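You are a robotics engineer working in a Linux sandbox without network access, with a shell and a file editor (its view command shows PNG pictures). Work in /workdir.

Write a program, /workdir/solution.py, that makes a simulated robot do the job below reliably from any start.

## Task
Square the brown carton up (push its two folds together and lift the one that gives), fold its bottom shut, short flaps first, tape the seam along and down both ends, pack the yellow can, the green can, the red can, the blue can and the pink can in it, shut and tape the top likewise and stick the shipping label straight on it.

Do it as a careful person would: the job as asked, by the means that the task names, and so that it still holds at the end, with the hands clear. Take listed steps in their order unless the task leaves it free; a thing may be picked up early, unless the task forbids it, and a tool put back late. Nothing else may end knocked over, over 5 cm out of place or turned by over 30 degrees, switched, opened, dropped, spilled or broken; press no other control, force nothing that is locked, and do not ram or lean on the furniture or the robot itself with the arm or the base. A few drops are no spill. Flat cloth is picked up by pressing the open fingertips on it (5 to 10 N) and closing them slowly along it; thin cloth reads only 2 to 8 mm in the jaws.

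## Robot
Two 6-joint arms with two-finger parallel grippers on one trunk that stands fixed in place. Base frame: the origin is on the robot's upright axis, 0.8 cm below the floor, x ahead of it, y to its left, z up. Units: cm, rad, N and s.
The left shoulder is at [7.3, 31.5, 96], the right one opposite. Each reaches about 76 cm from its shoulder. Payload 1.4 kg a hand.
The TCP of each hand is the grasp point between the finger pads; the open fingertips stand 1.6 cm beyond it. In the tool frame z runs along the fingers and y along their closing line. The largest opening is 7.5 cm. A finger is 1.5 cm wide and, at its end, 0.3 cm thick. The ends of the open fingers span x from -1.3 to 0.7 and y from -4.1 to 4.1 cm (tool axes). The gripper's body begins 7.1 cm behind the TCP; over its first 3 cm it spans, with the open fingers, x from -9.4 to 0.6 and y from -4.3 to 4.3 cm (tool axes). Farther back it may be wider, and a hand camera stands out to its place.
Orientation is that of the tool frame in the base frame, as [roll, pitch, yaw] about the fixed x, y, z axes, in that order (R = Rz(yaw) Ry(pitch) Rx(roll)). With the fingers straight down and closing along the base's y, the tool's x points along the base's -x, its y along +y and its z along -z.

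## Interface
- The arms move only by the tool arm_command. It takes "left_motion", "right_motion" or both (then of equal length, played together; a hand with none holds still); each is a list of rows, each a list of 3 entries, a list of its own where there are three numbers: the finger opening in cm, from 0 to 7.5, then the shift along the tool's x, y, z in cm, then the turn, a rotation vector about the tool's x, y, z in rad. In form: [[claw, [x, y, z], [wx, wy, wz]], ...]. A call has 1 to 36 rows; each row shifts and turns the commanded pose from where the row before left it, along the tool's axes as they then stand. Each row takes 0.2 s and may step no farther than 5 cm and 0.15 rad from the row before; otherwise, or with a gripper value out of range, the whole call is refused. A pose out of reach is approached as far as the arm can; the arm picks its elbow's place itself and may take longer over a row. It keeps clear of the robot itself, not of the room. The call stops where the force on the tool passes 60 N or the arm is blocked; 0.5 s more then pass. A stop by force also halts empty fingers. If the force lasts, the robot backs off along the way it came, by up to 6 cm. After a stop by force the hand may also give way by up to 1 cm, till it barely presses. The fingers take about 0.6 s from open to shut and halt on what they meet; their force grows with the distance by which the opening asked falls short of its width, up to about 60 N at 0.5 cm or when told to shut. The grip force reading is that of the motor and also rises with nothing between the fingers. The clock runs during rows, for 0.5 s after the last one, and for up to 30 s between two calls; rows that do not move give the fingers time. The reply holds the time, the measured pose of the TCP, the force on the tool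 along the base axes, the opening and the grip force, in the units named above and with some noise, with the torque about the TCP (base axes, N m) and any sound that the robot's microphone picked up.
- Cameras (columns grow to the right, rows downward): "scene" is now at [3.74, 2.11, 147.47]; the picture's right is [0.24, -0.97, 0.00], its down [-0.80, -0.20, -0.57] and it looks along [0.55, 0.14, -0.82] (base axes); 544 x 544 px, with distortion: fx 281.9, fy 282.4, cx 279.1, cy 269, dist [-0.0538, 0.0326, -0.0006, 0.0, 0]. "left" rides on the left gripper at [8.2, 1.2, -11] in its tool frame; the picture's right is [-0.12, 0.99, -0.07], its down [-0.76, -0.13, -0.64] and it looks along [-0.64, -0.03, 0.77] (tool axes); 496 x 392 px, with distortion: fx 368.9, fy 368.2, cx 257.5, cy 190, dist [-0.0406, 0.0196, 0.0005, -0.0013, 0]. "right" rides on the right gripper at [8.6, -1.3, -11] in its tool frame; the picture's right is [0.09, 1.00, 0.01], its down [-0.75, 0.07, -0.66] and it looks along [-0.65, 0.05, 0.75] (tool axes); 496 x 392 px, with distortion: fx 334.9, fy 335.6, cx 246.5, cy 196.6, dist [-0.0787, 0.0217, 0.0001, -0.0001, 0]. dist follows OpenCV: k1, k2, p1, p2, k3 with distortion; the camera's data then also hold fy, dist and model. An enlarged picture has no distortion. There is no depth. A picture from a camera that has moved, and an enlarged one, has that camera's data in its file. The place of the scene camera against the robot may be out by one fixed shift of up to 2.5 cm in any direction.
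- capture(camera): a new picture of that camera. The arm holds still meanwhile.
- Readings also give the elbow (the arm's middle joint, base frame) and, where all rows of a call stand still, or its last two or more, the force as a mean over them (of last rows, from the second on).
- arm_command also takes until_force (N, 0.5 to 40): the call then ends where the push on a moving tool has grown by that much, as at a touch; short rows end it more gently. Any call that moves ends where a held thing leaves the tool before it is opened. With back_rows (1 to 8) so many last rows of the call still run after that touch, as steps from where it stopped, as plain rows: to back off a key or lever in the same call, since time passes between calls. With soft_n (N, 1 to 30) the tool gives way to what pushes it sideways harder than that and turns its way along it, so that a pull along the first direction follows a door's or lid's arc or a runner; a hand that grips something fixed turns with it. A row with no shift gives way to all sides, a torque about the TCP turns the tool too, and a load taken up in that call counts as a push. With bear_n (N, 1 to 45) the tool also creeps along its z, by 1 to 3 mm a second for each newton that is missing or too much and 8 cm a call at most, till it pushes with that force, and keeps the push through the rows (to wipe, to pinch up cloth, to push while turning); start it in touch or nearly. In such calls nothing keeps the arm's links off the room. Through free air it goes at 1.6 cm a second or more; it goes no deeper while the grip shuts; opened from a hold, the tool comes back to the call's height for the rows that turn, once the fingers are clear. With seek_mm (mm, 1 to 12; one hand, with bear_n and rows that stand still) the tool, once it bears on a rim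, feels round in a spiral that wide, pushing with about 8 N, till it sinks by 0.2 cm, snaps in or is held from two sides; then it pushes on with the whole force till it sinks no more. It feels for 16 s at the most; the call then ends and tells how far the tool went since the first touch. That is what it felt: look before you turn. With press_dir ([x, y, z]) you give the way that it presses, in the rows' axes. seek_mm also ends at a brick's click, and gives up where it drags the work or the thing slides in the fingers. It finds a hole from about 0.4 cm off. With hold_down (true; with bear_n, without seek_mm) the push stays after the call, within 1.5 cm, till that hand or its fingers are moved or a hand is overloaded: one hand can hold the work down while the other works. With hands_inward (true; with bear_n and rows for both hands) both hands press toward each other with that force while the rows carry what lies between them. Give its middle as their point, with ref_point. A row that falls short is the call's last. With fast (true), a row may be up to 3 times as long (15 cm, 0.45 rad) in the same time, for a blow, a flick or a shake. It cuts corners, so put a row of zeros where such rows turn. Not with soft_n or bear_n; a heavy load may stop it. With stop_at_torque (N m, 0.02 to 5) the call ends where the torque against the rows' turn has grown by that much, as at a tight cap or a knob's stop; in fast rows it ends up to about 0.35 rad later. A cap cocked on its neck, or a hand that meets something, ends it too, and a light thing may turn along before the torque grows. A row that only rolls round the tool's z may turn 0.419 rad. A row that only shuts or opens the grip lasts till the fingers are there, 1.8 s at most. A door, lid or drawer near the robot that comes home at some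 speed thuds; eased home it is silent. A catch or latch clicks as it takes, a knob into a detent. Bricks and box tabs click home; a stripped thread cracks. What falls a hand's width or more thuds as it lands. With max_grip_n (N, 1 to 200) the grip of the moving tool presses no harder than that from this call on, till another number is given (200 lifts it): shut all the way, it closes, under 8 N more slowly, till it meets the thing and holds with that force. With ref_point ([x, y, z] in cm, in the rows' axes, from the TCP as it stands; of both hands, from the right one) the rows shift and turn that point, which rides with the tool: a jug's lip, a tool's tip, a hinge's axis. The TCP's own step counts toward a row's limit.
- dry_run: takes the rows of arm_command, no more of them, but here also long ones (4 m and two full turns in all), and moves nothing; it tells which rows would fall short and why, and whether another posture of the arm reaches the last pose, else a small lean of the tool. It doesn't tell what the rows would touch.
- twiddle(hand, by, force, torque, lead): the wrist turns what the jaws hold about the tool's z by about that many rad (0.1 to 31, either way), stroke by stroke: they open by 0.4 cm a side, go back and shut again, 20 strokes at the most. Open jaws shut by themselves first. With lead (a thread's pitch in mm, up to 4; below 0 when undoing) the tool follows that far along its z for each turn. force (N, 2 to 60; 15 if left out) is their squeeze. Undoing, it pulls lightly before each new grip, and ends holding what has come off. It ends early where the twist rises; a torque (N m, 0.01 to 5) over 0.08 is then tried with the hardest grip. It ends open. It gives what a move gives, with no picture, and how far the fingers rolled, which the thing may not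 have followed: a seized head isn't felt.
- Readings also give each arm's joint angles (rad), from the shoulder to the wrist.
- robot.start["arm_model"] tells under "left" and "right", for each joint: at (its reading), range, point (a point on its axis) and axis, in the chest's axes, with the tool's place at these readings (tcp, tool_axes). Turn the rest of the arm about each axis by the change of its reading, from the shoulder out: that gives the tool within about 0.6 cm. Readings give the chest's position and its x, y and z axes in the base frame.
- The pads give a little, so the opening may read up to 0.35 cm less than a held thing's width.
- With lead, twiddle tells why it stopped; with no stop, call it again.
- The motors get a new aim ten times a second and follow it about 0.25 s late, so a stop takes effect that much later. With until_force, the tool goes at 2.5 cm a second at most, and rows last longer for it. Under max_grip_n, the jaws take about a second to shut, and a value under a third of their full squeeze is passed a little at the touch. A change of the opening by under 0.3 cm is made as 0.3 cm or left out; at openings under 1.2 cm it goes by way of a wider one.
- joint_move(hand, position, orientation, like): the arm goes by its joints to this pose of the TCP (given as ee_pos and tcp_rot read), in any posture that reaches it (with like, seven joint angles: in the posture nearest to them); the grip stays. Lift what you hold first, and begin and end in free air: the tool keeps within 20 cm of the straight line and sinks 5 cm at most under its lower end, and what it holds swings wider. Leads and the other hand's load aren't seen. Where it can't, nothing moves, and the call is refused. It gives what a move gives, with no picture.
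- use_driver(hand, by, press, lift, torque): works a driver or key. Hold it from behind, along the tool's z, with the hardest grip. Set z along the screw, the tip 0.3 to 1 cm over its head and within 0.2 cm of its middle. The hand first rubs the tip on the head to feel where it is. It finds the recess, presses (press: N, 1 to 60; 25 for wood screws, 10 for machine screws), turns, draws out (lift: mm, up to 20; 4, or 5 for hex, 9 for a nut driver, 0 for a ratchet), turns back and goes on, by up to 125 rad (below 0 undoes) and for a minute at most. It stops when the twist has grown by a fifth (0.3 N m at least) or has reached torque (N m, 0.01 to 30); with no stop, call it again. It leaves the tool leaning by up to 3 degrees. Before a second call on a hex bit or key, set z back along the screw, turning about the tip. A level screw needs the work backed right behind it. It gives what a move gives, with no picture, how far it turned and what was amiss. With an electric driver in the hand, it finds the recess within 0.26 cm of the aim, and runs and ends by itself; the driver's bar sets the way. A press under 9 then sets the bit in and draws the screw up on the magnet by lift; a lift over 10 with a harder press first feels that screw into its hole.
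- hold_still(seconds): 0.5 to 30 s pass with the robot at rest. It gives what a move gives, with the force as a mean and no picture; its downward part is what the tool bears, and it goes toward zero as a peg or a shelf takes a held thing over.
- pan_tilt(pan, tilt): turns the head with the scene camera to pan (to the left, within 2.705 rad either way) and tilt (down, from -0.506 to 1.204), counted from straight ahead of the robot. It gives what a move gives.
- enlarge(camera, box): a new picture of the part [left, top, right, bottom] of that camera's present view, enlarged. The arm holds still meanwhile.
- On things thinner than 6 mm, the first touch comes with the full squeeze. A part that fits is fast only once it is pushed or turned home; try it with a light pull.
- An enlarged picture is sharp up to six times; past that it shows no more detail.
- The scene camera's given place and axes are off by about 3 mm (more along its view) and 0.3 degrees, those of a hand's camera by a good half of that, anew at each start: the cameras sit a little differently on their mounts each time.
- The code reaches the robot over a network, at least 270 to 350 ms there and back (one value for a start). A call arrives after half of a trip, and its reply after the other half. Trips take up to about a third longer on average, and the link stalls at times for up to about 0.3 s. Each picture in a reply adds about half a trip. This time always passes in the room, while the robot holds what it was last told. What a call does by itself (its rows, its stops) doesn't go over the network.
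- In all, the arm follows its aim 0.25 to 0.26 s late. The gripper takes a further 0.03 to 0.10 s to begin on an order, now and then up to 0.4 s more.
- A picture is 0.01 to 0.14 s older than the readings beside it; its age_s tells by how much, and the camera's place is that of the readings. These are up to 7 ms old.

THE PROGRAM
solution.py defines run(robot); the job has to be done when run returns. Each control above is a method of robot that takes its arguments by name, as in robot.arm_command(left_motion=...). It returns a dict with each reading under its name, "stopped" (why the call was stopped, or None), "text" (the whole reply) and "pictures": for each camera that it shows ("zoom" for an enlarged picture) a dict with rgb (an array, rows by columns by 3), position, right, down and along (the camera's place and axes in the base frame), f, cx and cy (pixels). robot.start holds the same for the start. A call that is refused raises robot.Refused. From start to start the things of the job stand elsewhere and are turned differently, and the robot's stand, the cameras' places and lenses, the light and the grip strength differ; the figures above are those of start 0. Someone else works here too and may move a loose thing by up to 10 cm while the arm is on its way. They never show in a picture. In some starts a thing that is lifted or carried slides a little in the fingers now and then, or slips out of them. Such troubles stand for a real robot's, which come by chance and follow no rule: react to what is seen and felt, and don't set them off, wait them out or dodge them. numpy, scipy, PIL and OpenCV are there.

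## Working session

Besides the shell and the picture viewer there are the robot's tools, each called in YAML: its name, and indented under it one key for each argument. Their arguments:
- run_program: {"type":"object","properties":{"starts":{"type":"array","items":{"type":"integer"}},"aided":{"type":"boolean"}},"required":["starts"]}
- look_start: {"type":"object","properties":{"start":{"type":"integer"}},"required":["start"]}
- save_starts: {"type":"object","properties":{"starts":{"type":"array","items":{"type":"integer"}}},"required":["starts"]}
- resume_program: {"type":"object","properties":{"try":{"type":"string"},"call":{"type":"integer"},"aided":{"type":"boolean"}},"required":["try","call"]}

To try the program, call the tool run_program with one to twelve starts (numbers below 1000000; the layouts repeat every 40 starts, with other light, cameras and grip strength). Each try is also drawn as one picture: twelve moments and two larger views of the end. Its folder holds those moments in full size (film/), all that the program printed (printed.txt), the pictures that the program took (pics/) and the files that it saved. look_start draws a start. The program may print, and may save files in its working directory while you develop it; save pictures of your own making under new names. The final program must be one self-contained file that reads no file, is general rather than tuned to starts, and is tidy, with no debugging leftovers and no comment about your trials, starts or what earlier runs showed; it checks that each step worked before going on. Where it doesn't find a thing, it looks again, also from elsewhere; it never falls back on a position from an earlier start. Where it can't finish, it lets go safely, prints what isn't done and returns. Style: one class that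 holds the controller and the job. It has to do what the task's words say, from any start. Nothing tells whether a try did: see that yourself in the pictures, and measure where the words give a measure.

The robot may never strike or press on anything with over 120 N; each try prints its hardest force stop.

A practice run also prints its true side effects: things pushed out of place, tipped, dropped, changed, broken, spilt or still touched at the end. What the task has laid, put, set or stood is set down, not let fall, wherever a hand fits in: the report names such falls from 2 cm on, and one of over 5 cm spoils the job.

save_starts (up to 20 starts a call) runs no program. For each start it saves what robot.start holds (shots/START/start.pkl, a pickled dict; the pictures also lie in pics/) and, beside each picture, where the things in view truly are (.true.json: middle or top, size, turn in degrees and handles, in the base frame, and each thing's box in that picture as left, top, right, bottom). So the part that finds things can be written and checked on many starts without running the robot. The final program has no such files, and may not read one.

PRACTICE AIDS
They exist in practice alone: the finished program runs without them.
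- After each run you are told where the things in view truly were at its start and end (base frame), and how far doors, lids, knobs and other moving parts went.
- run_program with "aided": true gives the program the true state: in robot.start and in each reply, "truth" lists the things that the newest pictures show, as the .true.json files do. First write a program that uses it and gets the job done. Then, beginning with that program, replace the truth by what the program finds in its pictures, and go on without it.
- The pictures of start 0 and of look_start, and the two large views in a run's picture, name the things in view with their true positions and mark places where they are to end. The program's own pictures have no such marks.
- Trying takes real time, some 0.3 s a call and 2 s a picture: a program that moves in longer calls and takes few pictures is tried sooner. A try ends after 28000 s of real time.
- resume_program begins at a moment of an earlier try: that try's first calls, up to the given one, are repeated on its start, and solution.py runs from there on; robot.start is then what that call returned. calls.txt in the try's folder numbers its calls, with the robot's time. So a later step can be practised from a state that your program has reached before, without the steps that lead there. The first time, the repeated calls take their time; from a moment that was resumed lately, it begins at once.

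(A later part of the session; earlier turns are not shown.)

```bash
cd /workdir; cat x/t1.py; wc -l src/*; cat src/50_square.py
```

```text
def job(s):
    def fold(hand,x,z,force=NIL,w=0,tilt=45):
        axes=frame(-SIDE[hand]*X*np.tan(rad(tilt))-Z,-Y); return touch(vec(x,0,z)+axes[:,1]*w/2*SIDE[hand],axes,w,force)
    def look(tag,cam=False):
        s.picture('scene',s.carton[0]+7*s.carton[1][:,0],24); T=s.truth(); g=lambda k,f:T.get('brown carton'+k,{}).get(f)
        s.log('LOOK',tag,'ang',g(' left wall','now') or g(' right wall','now'),'back z',round(g(' back wall','centre')[2]-73.1,1),'tips z',*[round(s.tip(h)[2]-z0[h],2) for h in HANDS],'lag x',*[round(s.lag(h)@s.carton[1][:,0],1) for h in HANDS])
        if cam: s.picture('right'); s.picture('left')
    out={'left':-12,'right':27.5}
    s.approach(**{h:lambda h=h:fold(h,out[h],8) for h in HANDS})
    for up in (0.3,0.5,1.1,0.9,0.7):
        s.move(s.carton,**{h:fold(h,out[h],-0.4,-2*Z) for h in HANDS}); z0={h:s.tip(h)[2] for h in HANDS}; L,R=z0['left']-s.table,z0['right']-s.table+up
        s.move(s.carton,0.5,right=fold('right',27.5,R)); R-=s.lag('right')[2]
        s.move(s.carton,0.5,left=fold('left',-10.5,L+.1),right=fold('right',25.4,R))
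        s.move(s.carton,0.5,left=fold('left',-10.5,L,vec(8,0,-3)),right=fold('right',25.4,R,-8*X)); look(f'up {up} 8N',True)
        s.move(s.carton,0.5,left=fold('left',-10.5,L,vec(28,0,-6)),right=fold('right',25.4,R,-28*X),dwell=1); look('28N')
        s.move(s.carton,0.2,left=fold('left',-10.5,L,vec(28,0,-6)),right=fold('right',25.4,R+1,vec(-28,0,-1))); look('lift',True)
        s.move(s.carton,0.5,left=[fold('left',-10.5,L+.1),fold('left',-12.5,1)],right=[fold('right',25.4,R),fold('right',28,1)]); look('free')
        s.see_carton()
   193 src/00_head.py
   245 src/10_motion.py
   173 src/20_calib.py
   226 src/30_eyes.py
   121 src/40_cans.py
   165 src/50_square.py
   252 src/55_fold.py
   124 src/60_tape.py
    74 src/70_label.py
   120 src/90_run.py
    30 src/constants.py
    57 src/dev.py
    69 src/helpers.py
     4 src/init.py
    97 src/shapes.py
  1950 total

    # ------------------------------------------------------------------ squaring up

    @staticmethod
    def at_fold(hand, x, z, force=NIL):
        """Fingers that point down and in at a fold of the flat carton; the upper right one keeps it from riding up."""
        axes, opening = frame(-SIDE[hand] * X - Z, -Y), 1.5 * (hand == 'right')
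        return touch(vec(x, 0, z) + axes[:, 1] * opening / 2, axes, opening, force)

    def squaring_zone(self, pose):
        """Balls that cover the room needed to slide the flat carton to a pose, open it and work on it."""
        sheet = np.array([(x, y, 0.5) for x in np.linspace(-9, 24, 9) for y in np.linspace(-11.5, 11.5, 7)])
        sweep = np.vstack([p + sheet @ axes.T for p, axes in (between(self.carton, pose, t) for t in (0.35, 0.7, 1))])
        overhang = pose[0] + np.array([(-18, y, 9) for y in range(-12, 13, 4)]) @ pose[1].T
        arms = [self.balls_at(hand, placed(pose, self.at_fold(hand, x, 0.8))) for hand, x in zip(HANDS, (-12, 27))]
        return (np.vstack([sweep, overhang, self.bench + 16 * Z, arms[0][0], arms[1][0]]),
                np.r_[[2.5] * (len(sweep) + len(overhang)), 18, arms[0][1], arms[1][1]])

    def squaring_place(self):
        """The place for the flat carton that is near the bench and has the fewest things in the way."""
        def cost(pose):
            gaps = self.gaps(self.squaring_zone(pose), 'table', 'carton')
            return (sum(4 * (gap < 1) if name in SLOTS else 5 * max(2 - gap, 0) ** 2 for name, gap in gaps.items())
                    + 100 * max(0.35 - self.margin('left', placed(pose, self.at_fold('left', -11, 0))), 0)
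                    + norm(pose[0] - self.bench - 4 * Y) + 0.3 * abs(deg(yaw_of(pose)) + 90))

        return min(((self.bench + vec(x, y, 0), turn(2, rad(yaw))) for x in (-1, 1, 3, 5) for y in range(-2, 19, 2)
                    for yaw in (-105, -97, -90, -83, -75)), key=cost)

    def make_room(self):
        """Stands cans aside that are in the way, and slides the flat carton to where both hands get at its folds."""
        for _ in range(4):
            place = self.squaring_place()
            zone = self.squaring_zone(place)
            self.log('place', place[0], deg(yaw_of(place)), {k: round(float(v), 1) for k, v in self.gaps(zone, 'table', 'carton').items() if v < 2})  #DEV
            for colour in sorted(SLOTS, key=lambda name: -self.cans[name][1]):
                if self.gaps(zone)[colour] < 1 or self.cans[colour][1] < 20 and self.cans[colour][0] < 60:
                    self.shift_can(colour, zone)
            self.slide_flat_carton(place)
            room = min(self.gaps(self.squaring_zone(self.carton), 'table', 'carton').values())
            self.log('room', room, apart(self.carton, place))  #DEV
            if apart(self.carton, place) < (3.5 if room > 0.2 else 1):
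                return
        raise RuntimeError('the flat carton does not slide')

    def slide_flat_carton(self, place):
        def press(hand, height, force=0):
            point = vec(7.5 + 13 * SIDE[hand], np.clip(36 - start[0][0], -4.5, 7), height)
            to_base = (ARMS[hand][1] - start[0]) @ start[1] - point
            return touch(point, downward(np.arctan2(to_base[1], to_base[0]), 3), 0, -force * Z)

        start = self.carton
        self.approach(**{hand: lambda hand=hand: press(hand, 6) for hand in HANDS})
        self.move_both(self.carton, press, [(1,), (0.8, 6)])
        self.move(**{hand: [placed(between(self.carton, place, t), press(hand, 0.8, 6)) for t in np.linspace(0, 1, 7)]
                     for hand in HANDS})
        self.catch_up()
        self.move_both(place, press, [(1,), (8,)])
        self.carton = place
        self.see_carton()

    def approach(self, **aims):
        """Takes the hands to aims in the carton's frame, and follows if the carton has been moved meanwhile."""
        for _ in range(4):
            before = self.carton
            for hand, aim in aims.items():
                self.travel(hand, aim(), self.carton)
            self.see_carton()
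            if apart(self.carton, before) < 1.2:
                return
        raise RuntimeError('the carton does not stay in its place')

    def open_carton(self):
        """Pushes the folds together and lifts the one that gives till the carton is past square."""
        def brace(force):
            return self.at_fold('left', -10.3, 0.15, vec(force, 0, -3))

        def lift(angle, force):
            fold = 10.1 * X + turn(1, -rad(angle)) @ X * 15
            return self.at_fold('right', fold[0], level + fold[2], -force * unit(fold + 10.6 * X))

        outside = {'left': -12, 'right': 28}
        self.approach(**{hand: lambda hand=hand: self.at_fold(hand, outside[hand], 8) for hand in HANDS})
        self.move(self.carton, **{hand: self.at_fold(hand, outside[hand], -0.5, -2 * Z) for hand in HANDS})
        self.expect('a hand does not get down to its fold', *HANDS)
        touched = [self.table - 0.5 + self.lag(hand)[2] for hand in HANDS]
        self.log('level', self.table, *touched)  #DEV
        self.set_table(np.mean(touched))
        level, start = touched[1] - self.table - 0.1, self.shear
        self.move(self.carton, 0.5, right=changed(lift(start, 0), 2.5 * X))
        level -= self.lag('right')[2]
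        self.move(self.carton, 0.5, left=changed(brace(0), 0.1 * Z), right=lift(start, 0))
        self.show('seated')  #DEV
        squeeze = np.interp(start, (5, 18), (35, 20))
        rising = [(start, squeeze), (start + 4, squeeze), (start + 8, 0.8 * squeeze), (start + 17, 17)]
        self.move(self.carton, 0.4, left=[brace(force) for _, force in rising], right=[lift(*step) for step in rising])
        self.show('lifted')  #DEV
        self.shear = start + 15
        self.see_carton()
        if self.shear < 14:
            self.shear = start
            self.move(self.carton, 0.5, left=brace(12), right=lift(start, 12))
            raise RuntimeError('the fold does not give')
        easing = [(angle, np.interp(angle, (30, 50, 70), (11, 7, 5))) for angle in np.linspace(30, 104, 8)]
        self.move(self.carton, 1, left=[brace(force * np.cos(rad(angle) / 2.5)) for angle, force in easing],
                  right=[lift(*step) for step in easing], dwell=2)
        self.show('104'); self.snap('104', self.carton[0] + 7 * Z, 25)  #DEV
        self.carton = (self.carton[0] + self.carton[1][:, 0] * max(self.carton[0][1] - 5, 0), self.carton[1])
        self.move(self.carton, 1, left=changed(brace(0), 0.4 * Z, force=4 * X), right=lift(100, 5))
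        self.move(self.carton, 1, left=brace(0), right=[lift(angle, force) for angle, force in ((90, 2), (75, 1), (60, 0))])
        self.move(self.carton, left=[self.at_fold('left', -12, 1.5), self.at_fold('left', -14, 8)],
                  right=[changed(lift(60, 0), vec(3, 0, 1.5)), changed(lift(60, 0), vec(6, 0, 6))])
        self.shear = 55
        self.see_carton()
        if self.shear < 40:
            raise RuntimeError('the carton does not stay open')

    def stand_carton_up(self):
        """Takes the lying tube by its upper bottom flap and tips it onto its top flaps."""
        def pinch(tipped, pitch, lift, opening=0):
            fingers = turn(0, -rad(pitch)) @ Z
            hinge = vec(WIDTH * np.cos(rad(self.shear)), -HEIGHT - FLAP, WIDTH * np.sin(rad(self.shear)))
            return (vec(0, foot, lift) + turn(0, -rad(tipped)) @ hinge - 5.5 * fingers, frame(fingers, X), opening, NIL)

        foot = HEIGHT / 2 + FLAP
        self.park('left')
        self.approach(right=lambda: changed(pinch(0, 120, 0.5, 4), -5.5 * Y))
        self.move(self.carton, 2, right=[changed(pinch(0, 120, -0.8, 4), -4.5 * Y), pinch(0, 120, -2.3, 4)])
        self.move(self.carton, 0.5, right=pinch(0, 115, 0.3), dwell=1)
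        if self.opening('right') < 0.12:
            raise RuntimeError('the fingers missed the flap')
        axes = turn(2, rad(-45 - self.shear / 2))
        goal = (self.bench - axes @ vec(WIDTH / 2 * np.cos(rad(self.shear)), foot + WIDTH / 2 * np.sin(rad(self.shear)), 0), axes)
        self.move(step=2, right=[placed(between(self.carton, goal, t), pinch(tipped, pitch, 1.5))
                                 for tipped, pitch, t in ((20, 118, 0.2), (38, 135, 0.6), (60, 160, 1))])
        self.move(goal, 1, right=[pinch(60, 160, 0), pinch(75, 160, 0), pinch(90, 158, 0)])
        self.grip(5, 'right')
        self.nudge('right', -6 * self.aim['right'][1][:, 2])
        self.stance, self.carton = 'bottom up', (self.bench + (HEIGHT + FLAP) * Z, axes)
        self.see_carton()

    def true_carton_up(self):
        """Shears the standing tube by its short flaps until it springs back to square."""
        def pinch(hand, shear, height, opening):
            half = turn(2, rad(shear - 90) / 2)
            return half.T @ X * SIDE[hand] * LENGTH / 2 + (6 + height) * Z, half @ frame(0.5 * Y - Z, -Y), opening, NIL

        beyond = 53
        for slack in (4.5, 7, 9):
            self.approach(**{hand: lambda hand=hand: placed((NIL, turn(2, rad(self.shear - 90) / 2)), pinch(hand, self.shear, 5, 5))
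                             for hand in HANDS[::-1]})
            self.move_both((self.carton[0], self.carton[1] @ turn(2, rad(self.shear - 90) / 2)), pinch, [(self.shear, 4, 5), (self.shear, 0, 5)])
            self.pinch_flaps(*HANDS)
            way = np.sign(90 - self.shear)
            self.carton, self.shear = (self.bench + vec(-2, 0, HEIGHT + FLAP), turn(2, -np.pi / 2)), 90
            self.move_both(self.carton, pinch, [(90, 1, 0), (90 + way * beyond / 2, 1, 0), (90 + way * beyond, 1, 0)], spin=0.08, dwell=2)
            self.snap('sheared', self.carton[0])  #DEV
            self.move_both(self.carton, pinch, [(90 + way * beyond / 2, 1, 0), (90, 1, 0), (90, 0, 0)], spin=0.08)
            self.grip(4, *HANDS)
            self.move_both(self.carton, pinch, [(90, 5, 4)])
            self.see_carton()
            if abs(self.shear - 91) < slack:
                return
            beyond = 57 if np.sign(90 - self.shear) == way else 30
        raise RuntimeError('the carton does not stay square')
```

resume_program:
  try: "089_start85"
  call: 138
  aided: true

```text
start 85: the program ran to its end; ended at 345 s after 83 calls; force stops 0; side effects: none; picture: runs/090_start85/film.png
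truly, at the start (base frame, cm): brown carton middle [37.8, 4.3, 73.3], turned -36.0 degrees; yellow can middle [59.3, 34.1, 77.7], turned -52.0 degrees; brown carton inside top [34.9, 0.3, 81.0], turned -36.0 degrees; green can middle [55.3, 25.5, 77.7], turned 121.0 degrees; red can middle [58.0, 10.5, 77.7], turned 145.0 degrees; blue can middle [32.6, 46.6, 77.7], turned -113.0 degrees; pink can middle [41.3, 21.9, 77.7], turned -26.0 degrees; shipping label middle [50.1, -35.6, 80.6], turned -124.0 degrees; red tape gun middle [31.1, -38.6, 76.0], turned -80.0 degrees; label feeder middle [52.2, -37.0, 76.9], turned -124.0 degrees; brown carton left top flap middle [40.7, 13.4, 73.9], turned to 0.0 degrees (shut 90.0, open 0.0); brown carton front top flap middle [43.4, 11.9, 73.3], turned to 0.0 degrees (shut 90.0, open 0.0); brown carton left wall middle [35.4, 6.1, 73.9], turned to 2.0 degrees (shut 90.0, open 0.0); brown carton back bottom flap middle [44.4, -12.1, 74.2], turned to 0.0 degrees (shut 90.0, open 0.0); brown carton left bottom flap middle [30.1, -1.1, 73.9], turned to 0.0 degrees (shut 90.0, open 0.0); brown carton right bottom flap middle [47.0, -13.6, 73.5], turned to -0.0 degrees (shut 90.0, open 0.0)
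truly, at the end (base frame, cm): brown carton middle [41.4, 5.4, 73.3], turned -105.0 degrees; yellow can middle [59.3, 34.1, 77.7], turned -52.0 degrees; brown carton inside top [36.7, 6.7, 81.0], turned -105.0 degrees; green can middle [47.6, 34.2, 77.7], turned 31.0 degrees; pink can middle [35.6, 34.2, 77.7], turned -47.0 degrees; shipping label middle [50.1, -35.6, 80.6], turned -124.0 degrees; brown carton left wall middle [42.2, 8.3, 73.9], turned to 2.0 degrees (shut 90.0, open 0.0); brown carton right wall middle [36.7, -12.0, 73.5], turned to 2.0 degrees (shut 90.0, open 0.0); brown carton left top flap middle [50.9, 5.9, 73.9], turned to 0.0 degrees (shut 90.0, open 0.0); brown carton back wall middle [37.5, -9.1, 74.2], turned to 178.0 degrees (shut 90.0, open 0.0); brown carton left bottom flap middle [33.6, 10.6, 73.9], turned to 0.0 degrees (shut 90.0, open 0.0); brown carton right bottom flap middle [28.1, -9.7, 73.5], turned to -0.0 degrees (shut 90.0, open 0.0); brown carton back top flap middle [46.6, -11.6, 74.2], turned to 0.0 degrees (shut 90.0, open 0.0); brown carton front top flap middle [50.5, 2.9, 73.3], turned to 0.1 degrees (shut 90.0, open 0.0); brown carton front bottom flap middle [32.4, 7.8, 73.3], turned to 0.0 degrees (shut 90.0, open 0.0); brown carton back bottom flap middle [28.5, -6.7, 74.2], turned to 0.0 degrees (shut 90.0, open 0.0)
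truly, parts that move: brown carton left top flap turns from 90 (shut) to 0 (open) degrees: 0 at the start, 0 to 0 on the way, 0 at the end; brown carton front top flap turns from 90 (shut) to 0 (open) degrees: 0 at the start, 0 to 0.1 on the way, 0.1 at the end; brown carton left wall turns from 90 (shut) to 0 (open) degrees: 2 at the start, 2 to 6.3 on the way, 2 at the end; brown carton back bottom flap turns from 90 (shut) to 0 (open) degrees: 0 at the start, 0 to 0 on the way, 0 at the end; brown carton left bottom flap turns from 90 (shut) to 0 (open) degrees: 0 at the start, 0 to 0 on the way, 0 at the end; brown carton right bottom flap turns from 90 (shut) to 0 (open) degrees: -0 at the start, -0 to -0 on the way, -0 at the end; brown carton front bottom flap turns from 90 (shut) to 0 (open) degrees: 0 at the start, 0 to 0 on the way, 0 at the end; brown carton back top flap turns from 90 (shut) to 0 (open) degrees: 0 at the start, 0 to 0 on the way, 0 at the end
```

```bash
cd /workdir; grep LOOK runs/090_start85/printed.txt | cut -c1-200; ls runs/090_start85/ runs/090_start85/pics | head -70; cat src/10_motion.py
```

```text
runs/090_start85/:
calls.txt
film
film.png
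log.txt
p141z.jpg
p141z.pkl
p146z.jpg
p146z.pkl
p147r.jpg
p147r.pkl
p148l.jpg
p148l.pkl
p150z.jpg
p150z.pkl
p152z.jpg
p152z.pkl
p153r.jpg
p153r.pkl
p154l.jpg
p154l.pkl
p156z.jpg
p156z.pkl
p157z.jpg
p157z.pkl
p162z.jpg
p162z.pkl
p163r.jpg
p163r.pkl
p164l.jpg
p164l.pkl
p166z.jpg
p166z.pkl
p168z.jpg
p168z.pkl
p169r.jpg
p169r.pkl
p170l.jpg
p170l.pkl
p172z.jpg
p172z.pkl
p173z.jpg
p173z.pkl
p178z.jpg
p178z.pkl
p179r.jpg
p179r.pkl
p180l.jpg
p180l.pkl
p182z.jpg
p182z.pkl
p184z.jpg
p184z.pkl
p185r.jpg
p185r.pkl
p186l.jpg
p186l.pkl
p188z.jpg
p188z.pkl
p189z.jpg
p189z.pkl
p194z.jpg
p194z.pkl
p195r.jpg
p195r.pkl
p196l.jpg
p196l.pkl
p198z.jpg
p198z.pkl
p200z.jpg

    # ------------------------------------------------------------------ readings

    def call(self, name, **arguments):
        reply = getattr(self.robot, name)(**arguments)
        self.reading.update(reply)
        return reply

    def opening(self, hand):
        return self.reading[hand + '_opening']

    def read_pose(self, hand):
        return (vec(*self.reading[hand + '_ee_pos']),
                Rotation.from_euler('xyz', self.reading[hand + '_tcp_rot']).as_matrix())

    def joint_error(self, hand, q):
        """What the joints' readings lack: zero errors, sag and play."""
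        neck, axes = links(ARMS[hand], q)[3]
        lever = jacobian(ARMS[hand], q, neck + axes @ vec(1, 0, 6))[2]
        return self.joint_offset[hand] - JOINT_SAG * lever - JOINT_PLAY * self.last_way[hand]

    def joints(self, hand):
        q = inverse(ARMS[hand], *self.read_pose(hand))[0]
        return q + self.joint_error(hand, q)

    def pose(self, hand):
        return forward(self.arm[hand], self.joints(hand))

    def tip(self, hand, pose=None):
        """The point that works: between the fingertips, or on the thing held."""
        p, axes = (pose or self.pose(hand))[:2]
        return p + axes @ (self.held[hand]['tip'] if self.held[hand] else FINGERTIP)

    def lag(self, hand):
        """Where the working point is, seen from where it is meant to be."""
        return self.tip(hand) - self.tip(hand, self.aim[hand])

    def push(self, hand):
        """The force that the working point exerts, from the give of the soft joints."""
        q, trust = self.joints(hand), 1 / vec(0.4, 1.2, 0.8, 0.1, 0.1, 0.1)
        torque = JOINT_STIFFNESS * (self.posture[hand] - q)
        lever = jacobian(self.arm[hand], q, self.tip(hand)) * trust
        return self.aim[hand][3] + np.linalg.lstsq(lever.T, torque * trust, rcond=None)[0]

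    # ------------------------------------------------------------------ motion

    def take_over(self, hand, opening, reset=False):
        """Goes on from where the hand is. The robot does so after a stop; else it has to be reset."""
        self.commanded[hand] = self.read_pose(hand)
        if reset:
            with suppress(self.robot.Refused):
                self.call('joint_move', hand=hand, position=self.reading[hand + '_ee_pos'],
                          orientation=self.reading[hand + '_tcp_rot'])
        self.posture[hand] = self.joints(hand)
        self.aim[hand] = (*self.pose(hand), float(np.clip(opening, 0, 7.5)), NIL)

    def within_reach(self, hand, aim):
        """The aim, leant a little about its working point if the arm would hardly reach it otherwise."""
        def leant(spin):
            return tip + rotation(spin) @ (aim[0] - tip), rotation(spin) @ aim[1], *aim[2:]

        tip, lean = self.tip(hand, aim), NIL
        for _ in range(6):
            margin = self.margin(hand, leant(lean))
            if margin > 0.09:
                break
            slope = vec(*[self.margin(hand, leant(lean + 0.01 * axis)) - margin for axis in EYE]) / 0.01
            lean = lean + slope * (0.1 - margin) / (slope @ slope + 1e-6)
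            lean = lean / max(norm(lean) / 0.4, 1)
        self.leant = max(getattr(self, 'leant', 0), deg(norm(lean)))  #DEV
        return leant(lean)

    def lead(self, hand, aim):
        """The pose to command so that the soft joints reach the aim against friction, load and force."""
        p, axes, _, force = self.within_reach(hand, aim)
        q = np.clip(inverse(self.arm[hand], p, axes)[0], JOINT_LOW, JOINT_HIGH)
        friction = vec(4.5, 0.39 * norm((p - axes @ WRIST_TO_TCP - ARMS[hand][1])[:2]), 10, 8, 7, 7) / 1000
        self.last_way[hand] = np.clip(self.last_way[hand] + 2 * (q - self.posture[hand]) / friction, -1, 1)
        self.posture[hand], self.aim[hand] = q, aim
        torque = force @ jacobian(self.arm[hand], q, self.tip(hand, aim))
        if self.held[hand]:
            torque += self.held[hand]['weight'] * jacobian(self.arm[hand], q, p + axes @ self.held[hand]['middle'])[2]
        q = q - self.joint_error(hand, q) + friction * self.last_way[hand] + torque / JOINT_STIFFNESS
        q[2] = max(q[2], 0.3)
        return forward(ARMS[hand], np.clip(q, JOINT_LOW + 0.02, JOINT_HIGH - 0.02))

    def rows_for(self, aims):
        """Rows of arm_command that take the hands on to their next aims."""
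        steps = {}
        for hand, aim in aims.items():
            p, axes = self.commanded[hand]
            self.commanded[hand] = new = self.lead(hand, aim)
            steps[hand] = (float(aim[2]), (new[0] - p) @ axes, rotvec_of(axes.T @ new[1]))
        n = 1 + int(max(max(norm(shift) / 4.9, norm(spin) / 0.148) for _, shift, spin in steps.values()))
        return [{hand: [opening, (shift @ rotation(spin * i / n) / n).tolist(), (spin / n).tolist()]
                 for hand, (opening, shift, spin) in steps.items()} for i in range(n)]

    def play(self, paths):
        """Runs lists of closely spaced aims, one list a hand, and gives the text of the replies."""
        aims = [dict(zip(paths, step)) for step in zip(*paths.values())]
        rows, done, text = [], 0, ''
        while rows or done < len(aims):
            while done < len(aims) and len(rows) < 36:
                rows += [(done, row) for row in self.rows_for(aims[done])]
                done += 1
            batch, rows = rows[:36], rows[36:]
            reply = self.call('arm_command', **{h + '_motion': [row[h] for _, row in batch] for h in paths})
            text += reply['text']
            trouble = reply['stopped'] or ('out of reach' if 'out of reach' in reply['text'] else None)
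            if trouble:
                loss = re.search(r'row (\d+) \((\w+) hand\): the held thing left', trouble)
                for hand in paths:
                    self.take_over(hand, batch[0][1][hand][0], not loss)
                if not loss:
                    raise RuntimeError(f'a move failed: {trouble}')
                if self.held[loss[2]]:
                    name, self.held[loss[2]] = self.held[loss[2]]['name'], None
                    raise RuntimeError(f'the {name} slipped out of the hand')
                rows, done = [], min(batch[min(int(loss[1]), len(batch)) - 1][0] + 1, len(aims) - 1)
        return text

    def move(self, pose=(NIL, EYE), step=1.5, spin=0.1, dwell=0, **ways):
        """Straight moves of left and right through an aim or a list of them, given in the frame of a pose.

        Step and spin are the most for a row; dwell is a number of rows at rest after the move.
        """
        ways = {hand: [self.aim[hand]] + [placed(pose, aim) for aim in (way if isinstance(way, list) else [way])]
                for hand, way in ways.items()}
        paths = {hand: [] for hand in ways}
        for k in range(1, max(map(len, ways.values()))):
            legs = {hand: (way[min(k, len(way)) - 1], way[min(k, len(way) - 1)]) for hand, way in ways.items()}
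            n = 1 + int(max(max(norm(b[0] - a[0]) / step, norm(rotvec_of(a[1].T @ b[1])) / spin,
                                norm(b[3] - a[3]) / 3) for a, b in legs.values()) - 1e-6)
            for hand, (a, b) in legs.items():
                paths[hand] += [(*between(a, b, t), b[2], a[3] + (b[3] - a[3]) * t) for t in np.arange(1, n + 1) / n]
        return self.play({hand: path + path[-1:] * dwell for hand, path in paths.items()})

    def move_both(self, pose, aim_of, waypoints, **options):
        """Both hands through aim_of(hand, *waypoint)."""
        self.move(pose, **{hand: [aim_of(hand, *w) for w in waypoints] for hand in HANDS}, **options)

    def expect(self, trouble, *hands, within=2.2):
        """Fails if something has kept a hand from its aim."""
        self.log('expect', trouble, *[self.lag(hand).round(1) for hand in hands])  #DEV
        if any(norm(self.lag(hand)) > within for hand in hands):
            self.snap('trouble', self.carton[0])  #DEV
            raise RuntimeError(trouble)

    def catch_up(self):
        """Leads both hands on along the table by as much as they trail, till they are where they were meant to be."""
        goals = {hand: self.tip(hand, self.aim[hand]) for hand in HANDS}
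        for _ in range(3):
            short = {hand: (goals[hand] - self.tip(hand)) * LEVEL for hand in HANDS}
            self.log('short', *[v.round(1) for v in short.values()])  #DEV
            if max(map(norm, short.values())) < 0.8:
                break
            self.move(step=0.7, **{hand: changed(aim, short[hand], force=aim[3]) for hand, aim in self.aim.items()})

    def nudge(self, hand, shift, step=1.5):
        self.move(step=step, **{hand: changed(self.aim[hand], shift)})

    def grip(self, opening, *hands):
        self.move(dwell=2, **{hand: changed(self.aim[hand], opening=opening) for hand in hands})

    def margin(self, hand, *aims):
        """How far the joints stay from their limits in all of the aims."""
        return min(inverse(self.arm[hand], *aim[:2])[1] for aim in aims)

    def balls_at(self, hand, *aims):
        """Middles and radii of balls that cover the arm in all of the aims."""
        postures = np.array([inverse(self.arm[hand], *aim[:2])[0] for aim in aims])
        points, radii = arm_balls(self.arm[hand], postures, hand_balls(aims[0][2]))
        return points.reshape(-1, 3), np.tile(radii, len(aims))

    def gaps(self, balls, *ignored):
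        """The gap between some balls and each obstacle."""
        return {name: (box_gap(balls[0], box) - balls[1]).min()
                for name, box in [*self.obstacles.items(), *enumerate(TRUNK)] if name not in ignored}

    def clearance(self, hand, postures, opening):
        """Least gap from the arm and its load to the other arm, the trunk and the obstacles."""
        def balls(h, w):
            return np.vstack([hand_balls(w)] + ([self.held[h]['balls']] if self.held[h] else []))

        other = OTHER[hand]
        points, radii = arm_balls(self.arm[hand], np.atleast_2d(postures), balls(hand, opening))
        others, their_radii = arm_balls(self.arm[other], self.posture[other][None], balls(other, self.aim[other][2]))
        gap = (norm(points[:, :, None] - others[0], axis=-1) - their_radii).min(-1) - 1
        for box in TRUNK + list(self.obstacles.values()):
            gap = np.minimum(gap, box_gap(points, box))
        return (gap - radii).min(1)

    def route(self, hand, start, goal, opening):
        """Postures that lead from start to goal round the obstacles."""
        def distance(a, b):
            return norm((a - b) * JOINT_LEVER, axis=-1)

        def free(a, b):
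            q = np.linspace(a, b, int(distance(a, b) / 2) + 2)
            needed = np.minimum(ends[0] + 0.15 * distance(q, start), ends[1] + 0.15 * distance(q, goal)) - 0.2
            return (self.clearance(hand, q, opening) > np.minimum(2.5, needed)).all()

        ends = self.clearance(hand, [start, goal], opening)
        if free(start, goal):
            return [start, goal]
        random = np.random.default_rng(0)
        trees, found = ([[start]], [[goal]]), []
        for i in range(2000):
            q = start + (goal - start) * random.uniform(-0.1, 1.1)
            q = q + random.normal(size=6) * random.uniform(2, 12 + i / 40) / JOINT_LEVER
            q = np.clip(q, JOINT_LOW + vec(0.1, 0.1, 0.5, 0.1, 0.1, 0.1), JOINT_HIGH - 0.1)
            if self.clearance(hand, q, opening)[0] < 2.5:
                continue
            grown = []
            for tree in trees:
                for path in tree[:1] + sorted(tree[1:], key=lambda branch: distance(branch[-1], q))[:1]:
                    if free(path[-1], q):
                        tree.append(path + [q])
                        grown.append(tree[-1])
                        break
            if len(grown) == 2:
                found.append(np.array(grown[0] + grown[1][-2::-1]))
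            if found and i > 80:
                return min(found, key=lambda way: distance(way[1:], way[:-1]).sum())
        raise RuntimeError(f'the {hand} arm finds no free way')

    def travel(self, hand, aim, pose=(NIL, EYE)):
        """Goes through free air to an aim; the fingers change their opening half way."""
        goal, margin = inverse(self.arm[hand], *self.within_reach(hand, placed(pose, aim))[:2])
        if margin < 0:
            raise RuntimeError(f'the {hand} arm does not reach')
        before = self.aim[hand][2]
        way = self.route(hand, self.posture[hand], goal, max(aim[2], before))
        poses = []
        for a, b in zip(way, way[1:]):
            p, axes = forward(self.arm[hand], np.linspace(a, b, 21))
            spins = rotvec_of(axes[:-1].transpose(0, 2, 1) @ axes[1:])
            n = 1 + int(20 * max(norm(np.diff(p, axis=0), axis=1).max() / 4.3, norm(spins, axis=1).max() / 0.13))
            poses += zip(*forward(self.arm[hand], np.linspace(a, b, n + 1)[1:]))
        self.play({hand: [(*pose, before if i < len(poses) // 2 else aim[2], NIL) for i, pose in enumerate(poses)]})

    def park(self, *hands):
        for hand in hands:
            if norm(self.posture[hand] - PARKED) > 0.1:
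                self.travel(hand, (*forward(self.arm[hand], PARKED), 7.5, NIL))
```

```bash
cd /workdir; grep LOOK runs/090_start85/log.txt | cut -c1-200; cat src/dev.py
```

```text
[146] LOOK up 0.3 8N ang 2.0 back z 1.1 tips z 0.14 0.47 lag x 0.0 -0.1
[150] LOOK 28N ang 2.0 back z 1.1 tips z 0.25 0.64 lag x 0.5 -0.5
[152] LOOK lift ang 4.8 back z 1.8 tips z 0.25 1.39 lag x 0.5 -0.5
[156] LOOK free ang 2.0 back z 1.1 tips z 1.58 0.88 lag x -0.1 0.1
[162] LOOK up 0.5 8N ang 2.0 back z 1.1 tips z 0.08 0.63 lag x 0.1 0.0
[166] LOOK 28N ang 2.3 back z 1.2 tips z 0.17 0.9 lag x 0.7 -0.4
[168] LOOK lift ang 5.6 back z 2.0 tips z 0.18 1.74 lag x 0.7 -0.4
[172] LOOK free ang 2.0 back z 1.1 tips z 1.3 0.71 lag x -0.0 0.1
[178] LOOK up 1.1 8N ang 2.0 back z 1.1 tips z 0.09 1.18 lag x 0.1 -0.1
[182] LOOK 28N ang 2.2 back z 1.1 tips z 0.24 1.38 lag x 0.6 -0.4
[184] LOOK lift ang 5.5 back z 2.0 tips z 0.23 2.23 lag x 0.6 -0.5
[188] LOOK free ang 2.0 back z 1.1 tips z 1.45 0.8 lag x -0.1 0.1
[194] LOOK up 0.9 8N ang 2.0 back z 1.1 tips z 0.21 1.04 lag x 0.1 -0.1
[198] LOOK 28N ang 2.3 back z 1.2 tips z 0.32 1.26 lag x 0.6 -0.4
[200] LOOK lift ang 6.3 back z 2.2 tips z 0.32 2.31 lag x 0.6 -0.4
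[204] LOOK free ang 2.0 back z 1.1 tips z 1.41 0.79 lag x -0.1 0.1
[210] LOOK up 0.7 8N ang 2.0 back z 1.1 tips z 0.09 0.98 lag x 0.2 -0.0
[214] LOOK 28N ang 2.2 back z 1.1 tips z 0.2 1.14 lag x 0.7 -0.3
[216] LOOK lift ang 6.0 back z 2.1 tips z 0.2 2.14 lag x 0.7 -0.4
[220] LOOK free ang 2.0 back z 1.1 tips z 1.41 0.86 lag x -0.1 0.0

import pickle, base64, json, traceback, time
np.set_printoptions(precision=2,suppress=True,linewidth=170)
class Dev(CartonPacker):
    def __init__(s,robot,state=None):
        s.n=0; super().__init__(robot); s.__dict__.update(state or {})
        if state and 'overview' in state: s.overview['rgb']=cv2.imdecode(s.overview['rgb'],1)
    def log(s,*a):
        with open('log.txt','a') as f: print(f'[{s.n}]',*[round(float(v),2) if isinstance(v,float) else v for v in a],file=f)
    def dump(s,name,v): pickle.dump(v,open(name+'.pkl','wb'))
    def save(s,tag=''):
        s.dump(f'state_{s.n}',{k:v for k,v in s.__dict__.items() if k not in('robot','reading','misses','last_match')}|({'overview':s.overview|{'rgb':cv2.imencode('.jpg',s.overview['rgb'],[1,97])[1]}} if hasattr(s,'overview') else {})|{'reading':{k:v for k,v in s.reading.items() if k!='pictures'}}); s.log('CHECKPOINT',tag,'t',s.reading['t'])
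    def call(s,name,**kw):
        s.n+=1; r=super().call(name,**kw)
        if getattr(s,'leant',0)>8: s.log('LEANT',s.leant)
        s.leant=0
        if r.get('stopped'): s.log('STOP',r['stopped'])
        for l in r['text'].split('\n'):
            if l and not l.startswith(('t:','left_','right_','chest','head','left joints','right joints','stopped','taken','stops so far')) and 'times; it has' not in l and set(l[7:].split(', '))!={'rip'}: s.log('TEXT',l)
        if r.get('truth') and r.get('pictures'): json.dump(r['truth'],open(f'truth_{s.n:03d}.json','w'))
        return r
    def play(s,paths):
        n=getattr(s,'trace',0); L=len(next(iter(paths.values())))
        if not n or not any(a[3].any() for p in paths.values() for a in p): return super().play(paths)
        text=''
        for i in range(0,L,n):
            text+=super().play({h:p[i:i+n] for h,p in paths.items()}); s.show('tr',list(paths)); s.snap('tr',s.carton[0],20)
        return text
    def lead(s,h,aim):
        m=inverse(s.arm[h],*s.within_reach(h,aim)[:2])
        if m[1]<0 and getattr(s,'warned',0)!=s.n: s.warned=s.n; s.log('UNREACHABLE',h,aim[0],*m)
        return super().lead(h,aim)
    def picture(s,camera='scene',at=None,half=None):
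        c=super().picture(camera,at,half); k=camera[0] if at is None else 'z'
        cv2.imwrite(f'p{s.n:03d}{k}.jpg',c['rgb'][...,::-1],[1,97]); s.dump(f'p{s.n:03d}{k}',{a:b for a,b in c.items() if a!='rgb'}|{'q':{h:s.joints(h) for h in HANDS},'w':{h:s.opening(h) for h in HANDS},'state':{k:v for k,v in s.__dict__.items() if k not in('robot','reading','overview','misses','last_match')}})
        return c
    def show(s,tag='',hands=HANDS):
        s.log(tag,*[v for h in hands for v in ('|',h[0],s.tip(h).round(1),'lag',s.lag(h).round(1),'F',s.push(h).round(0),'w',s.opening(h))])
    def seen(s,name,x,share):
        T=s.truth(); t=T.get({'carton':'brown carton','tape gun':'red tape gun','label on its feeder':'shipping label','label':'shipping label'}.get(name,name)); e=''
        if t and name!='carton': e='off %s'%np.r_[x[:2]-t['centre'][:2],x[2]-(t['foot_top_z'][1] if 'can' in name else t['centre'][2]),x[4]-t['size'][0]/2 if 'can' in name else (deg(x[3])-t['yaw']+45)%90-45].round(1)
        elif t: e='T '+' '.join(''.join(w[:1] for w in k.split()[2:4])+'%.0f'%v['now'] for k,v in sorted(T.items()) if abs(v.get('now',0))>0.9 and k[-9:] not in ('back wall','ight wall') and (s.stance!='upright' or 'bottom' not in k))+(' tilt %d'%t['tilt'] if t['tilt']%90 else '')
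        s.log('see',name,np.r_[x[:3].round(1),round(deg(x[3])),x[4:].round(0 if name=='carton' else 2)],round(share,2),e)
    def truth(s): return {t['name']:t for t in s.reading.get('truth',[])}
    def tell(s,tag=''):
        T=s.truth(); b=T.get('brown carton'); i=T.get('brown carton inside')
        if T: s.log(tag,'TRUE',' '.join(''.join(w[:2] for w in k.split()[2:4])+'=%.0f'%t['now'] for k,t in sorted(T.items()) if abs(t.get('now',0))>0.9 and k[-9:] not in ('back wall','ight wall')),b and (b['centre'],b['yaw'],b['tilt']),i and i['top'])
    def snap(s,tag='',at=None,half=22):
        c=s.picture('scene',at,half); s.tell(tag); return c

def guarded(job):
    def run(robot):
        s=Dev(robot,STATE)
        try: job(s)
        except Exception: s.log('FAILED',' | '.join(l.strip() for l in traceback.format_exc().split('\n')[3:] if l.strip(' ~^') and 'File' not in l)[-700:])
        s.save('end')
    return run
```

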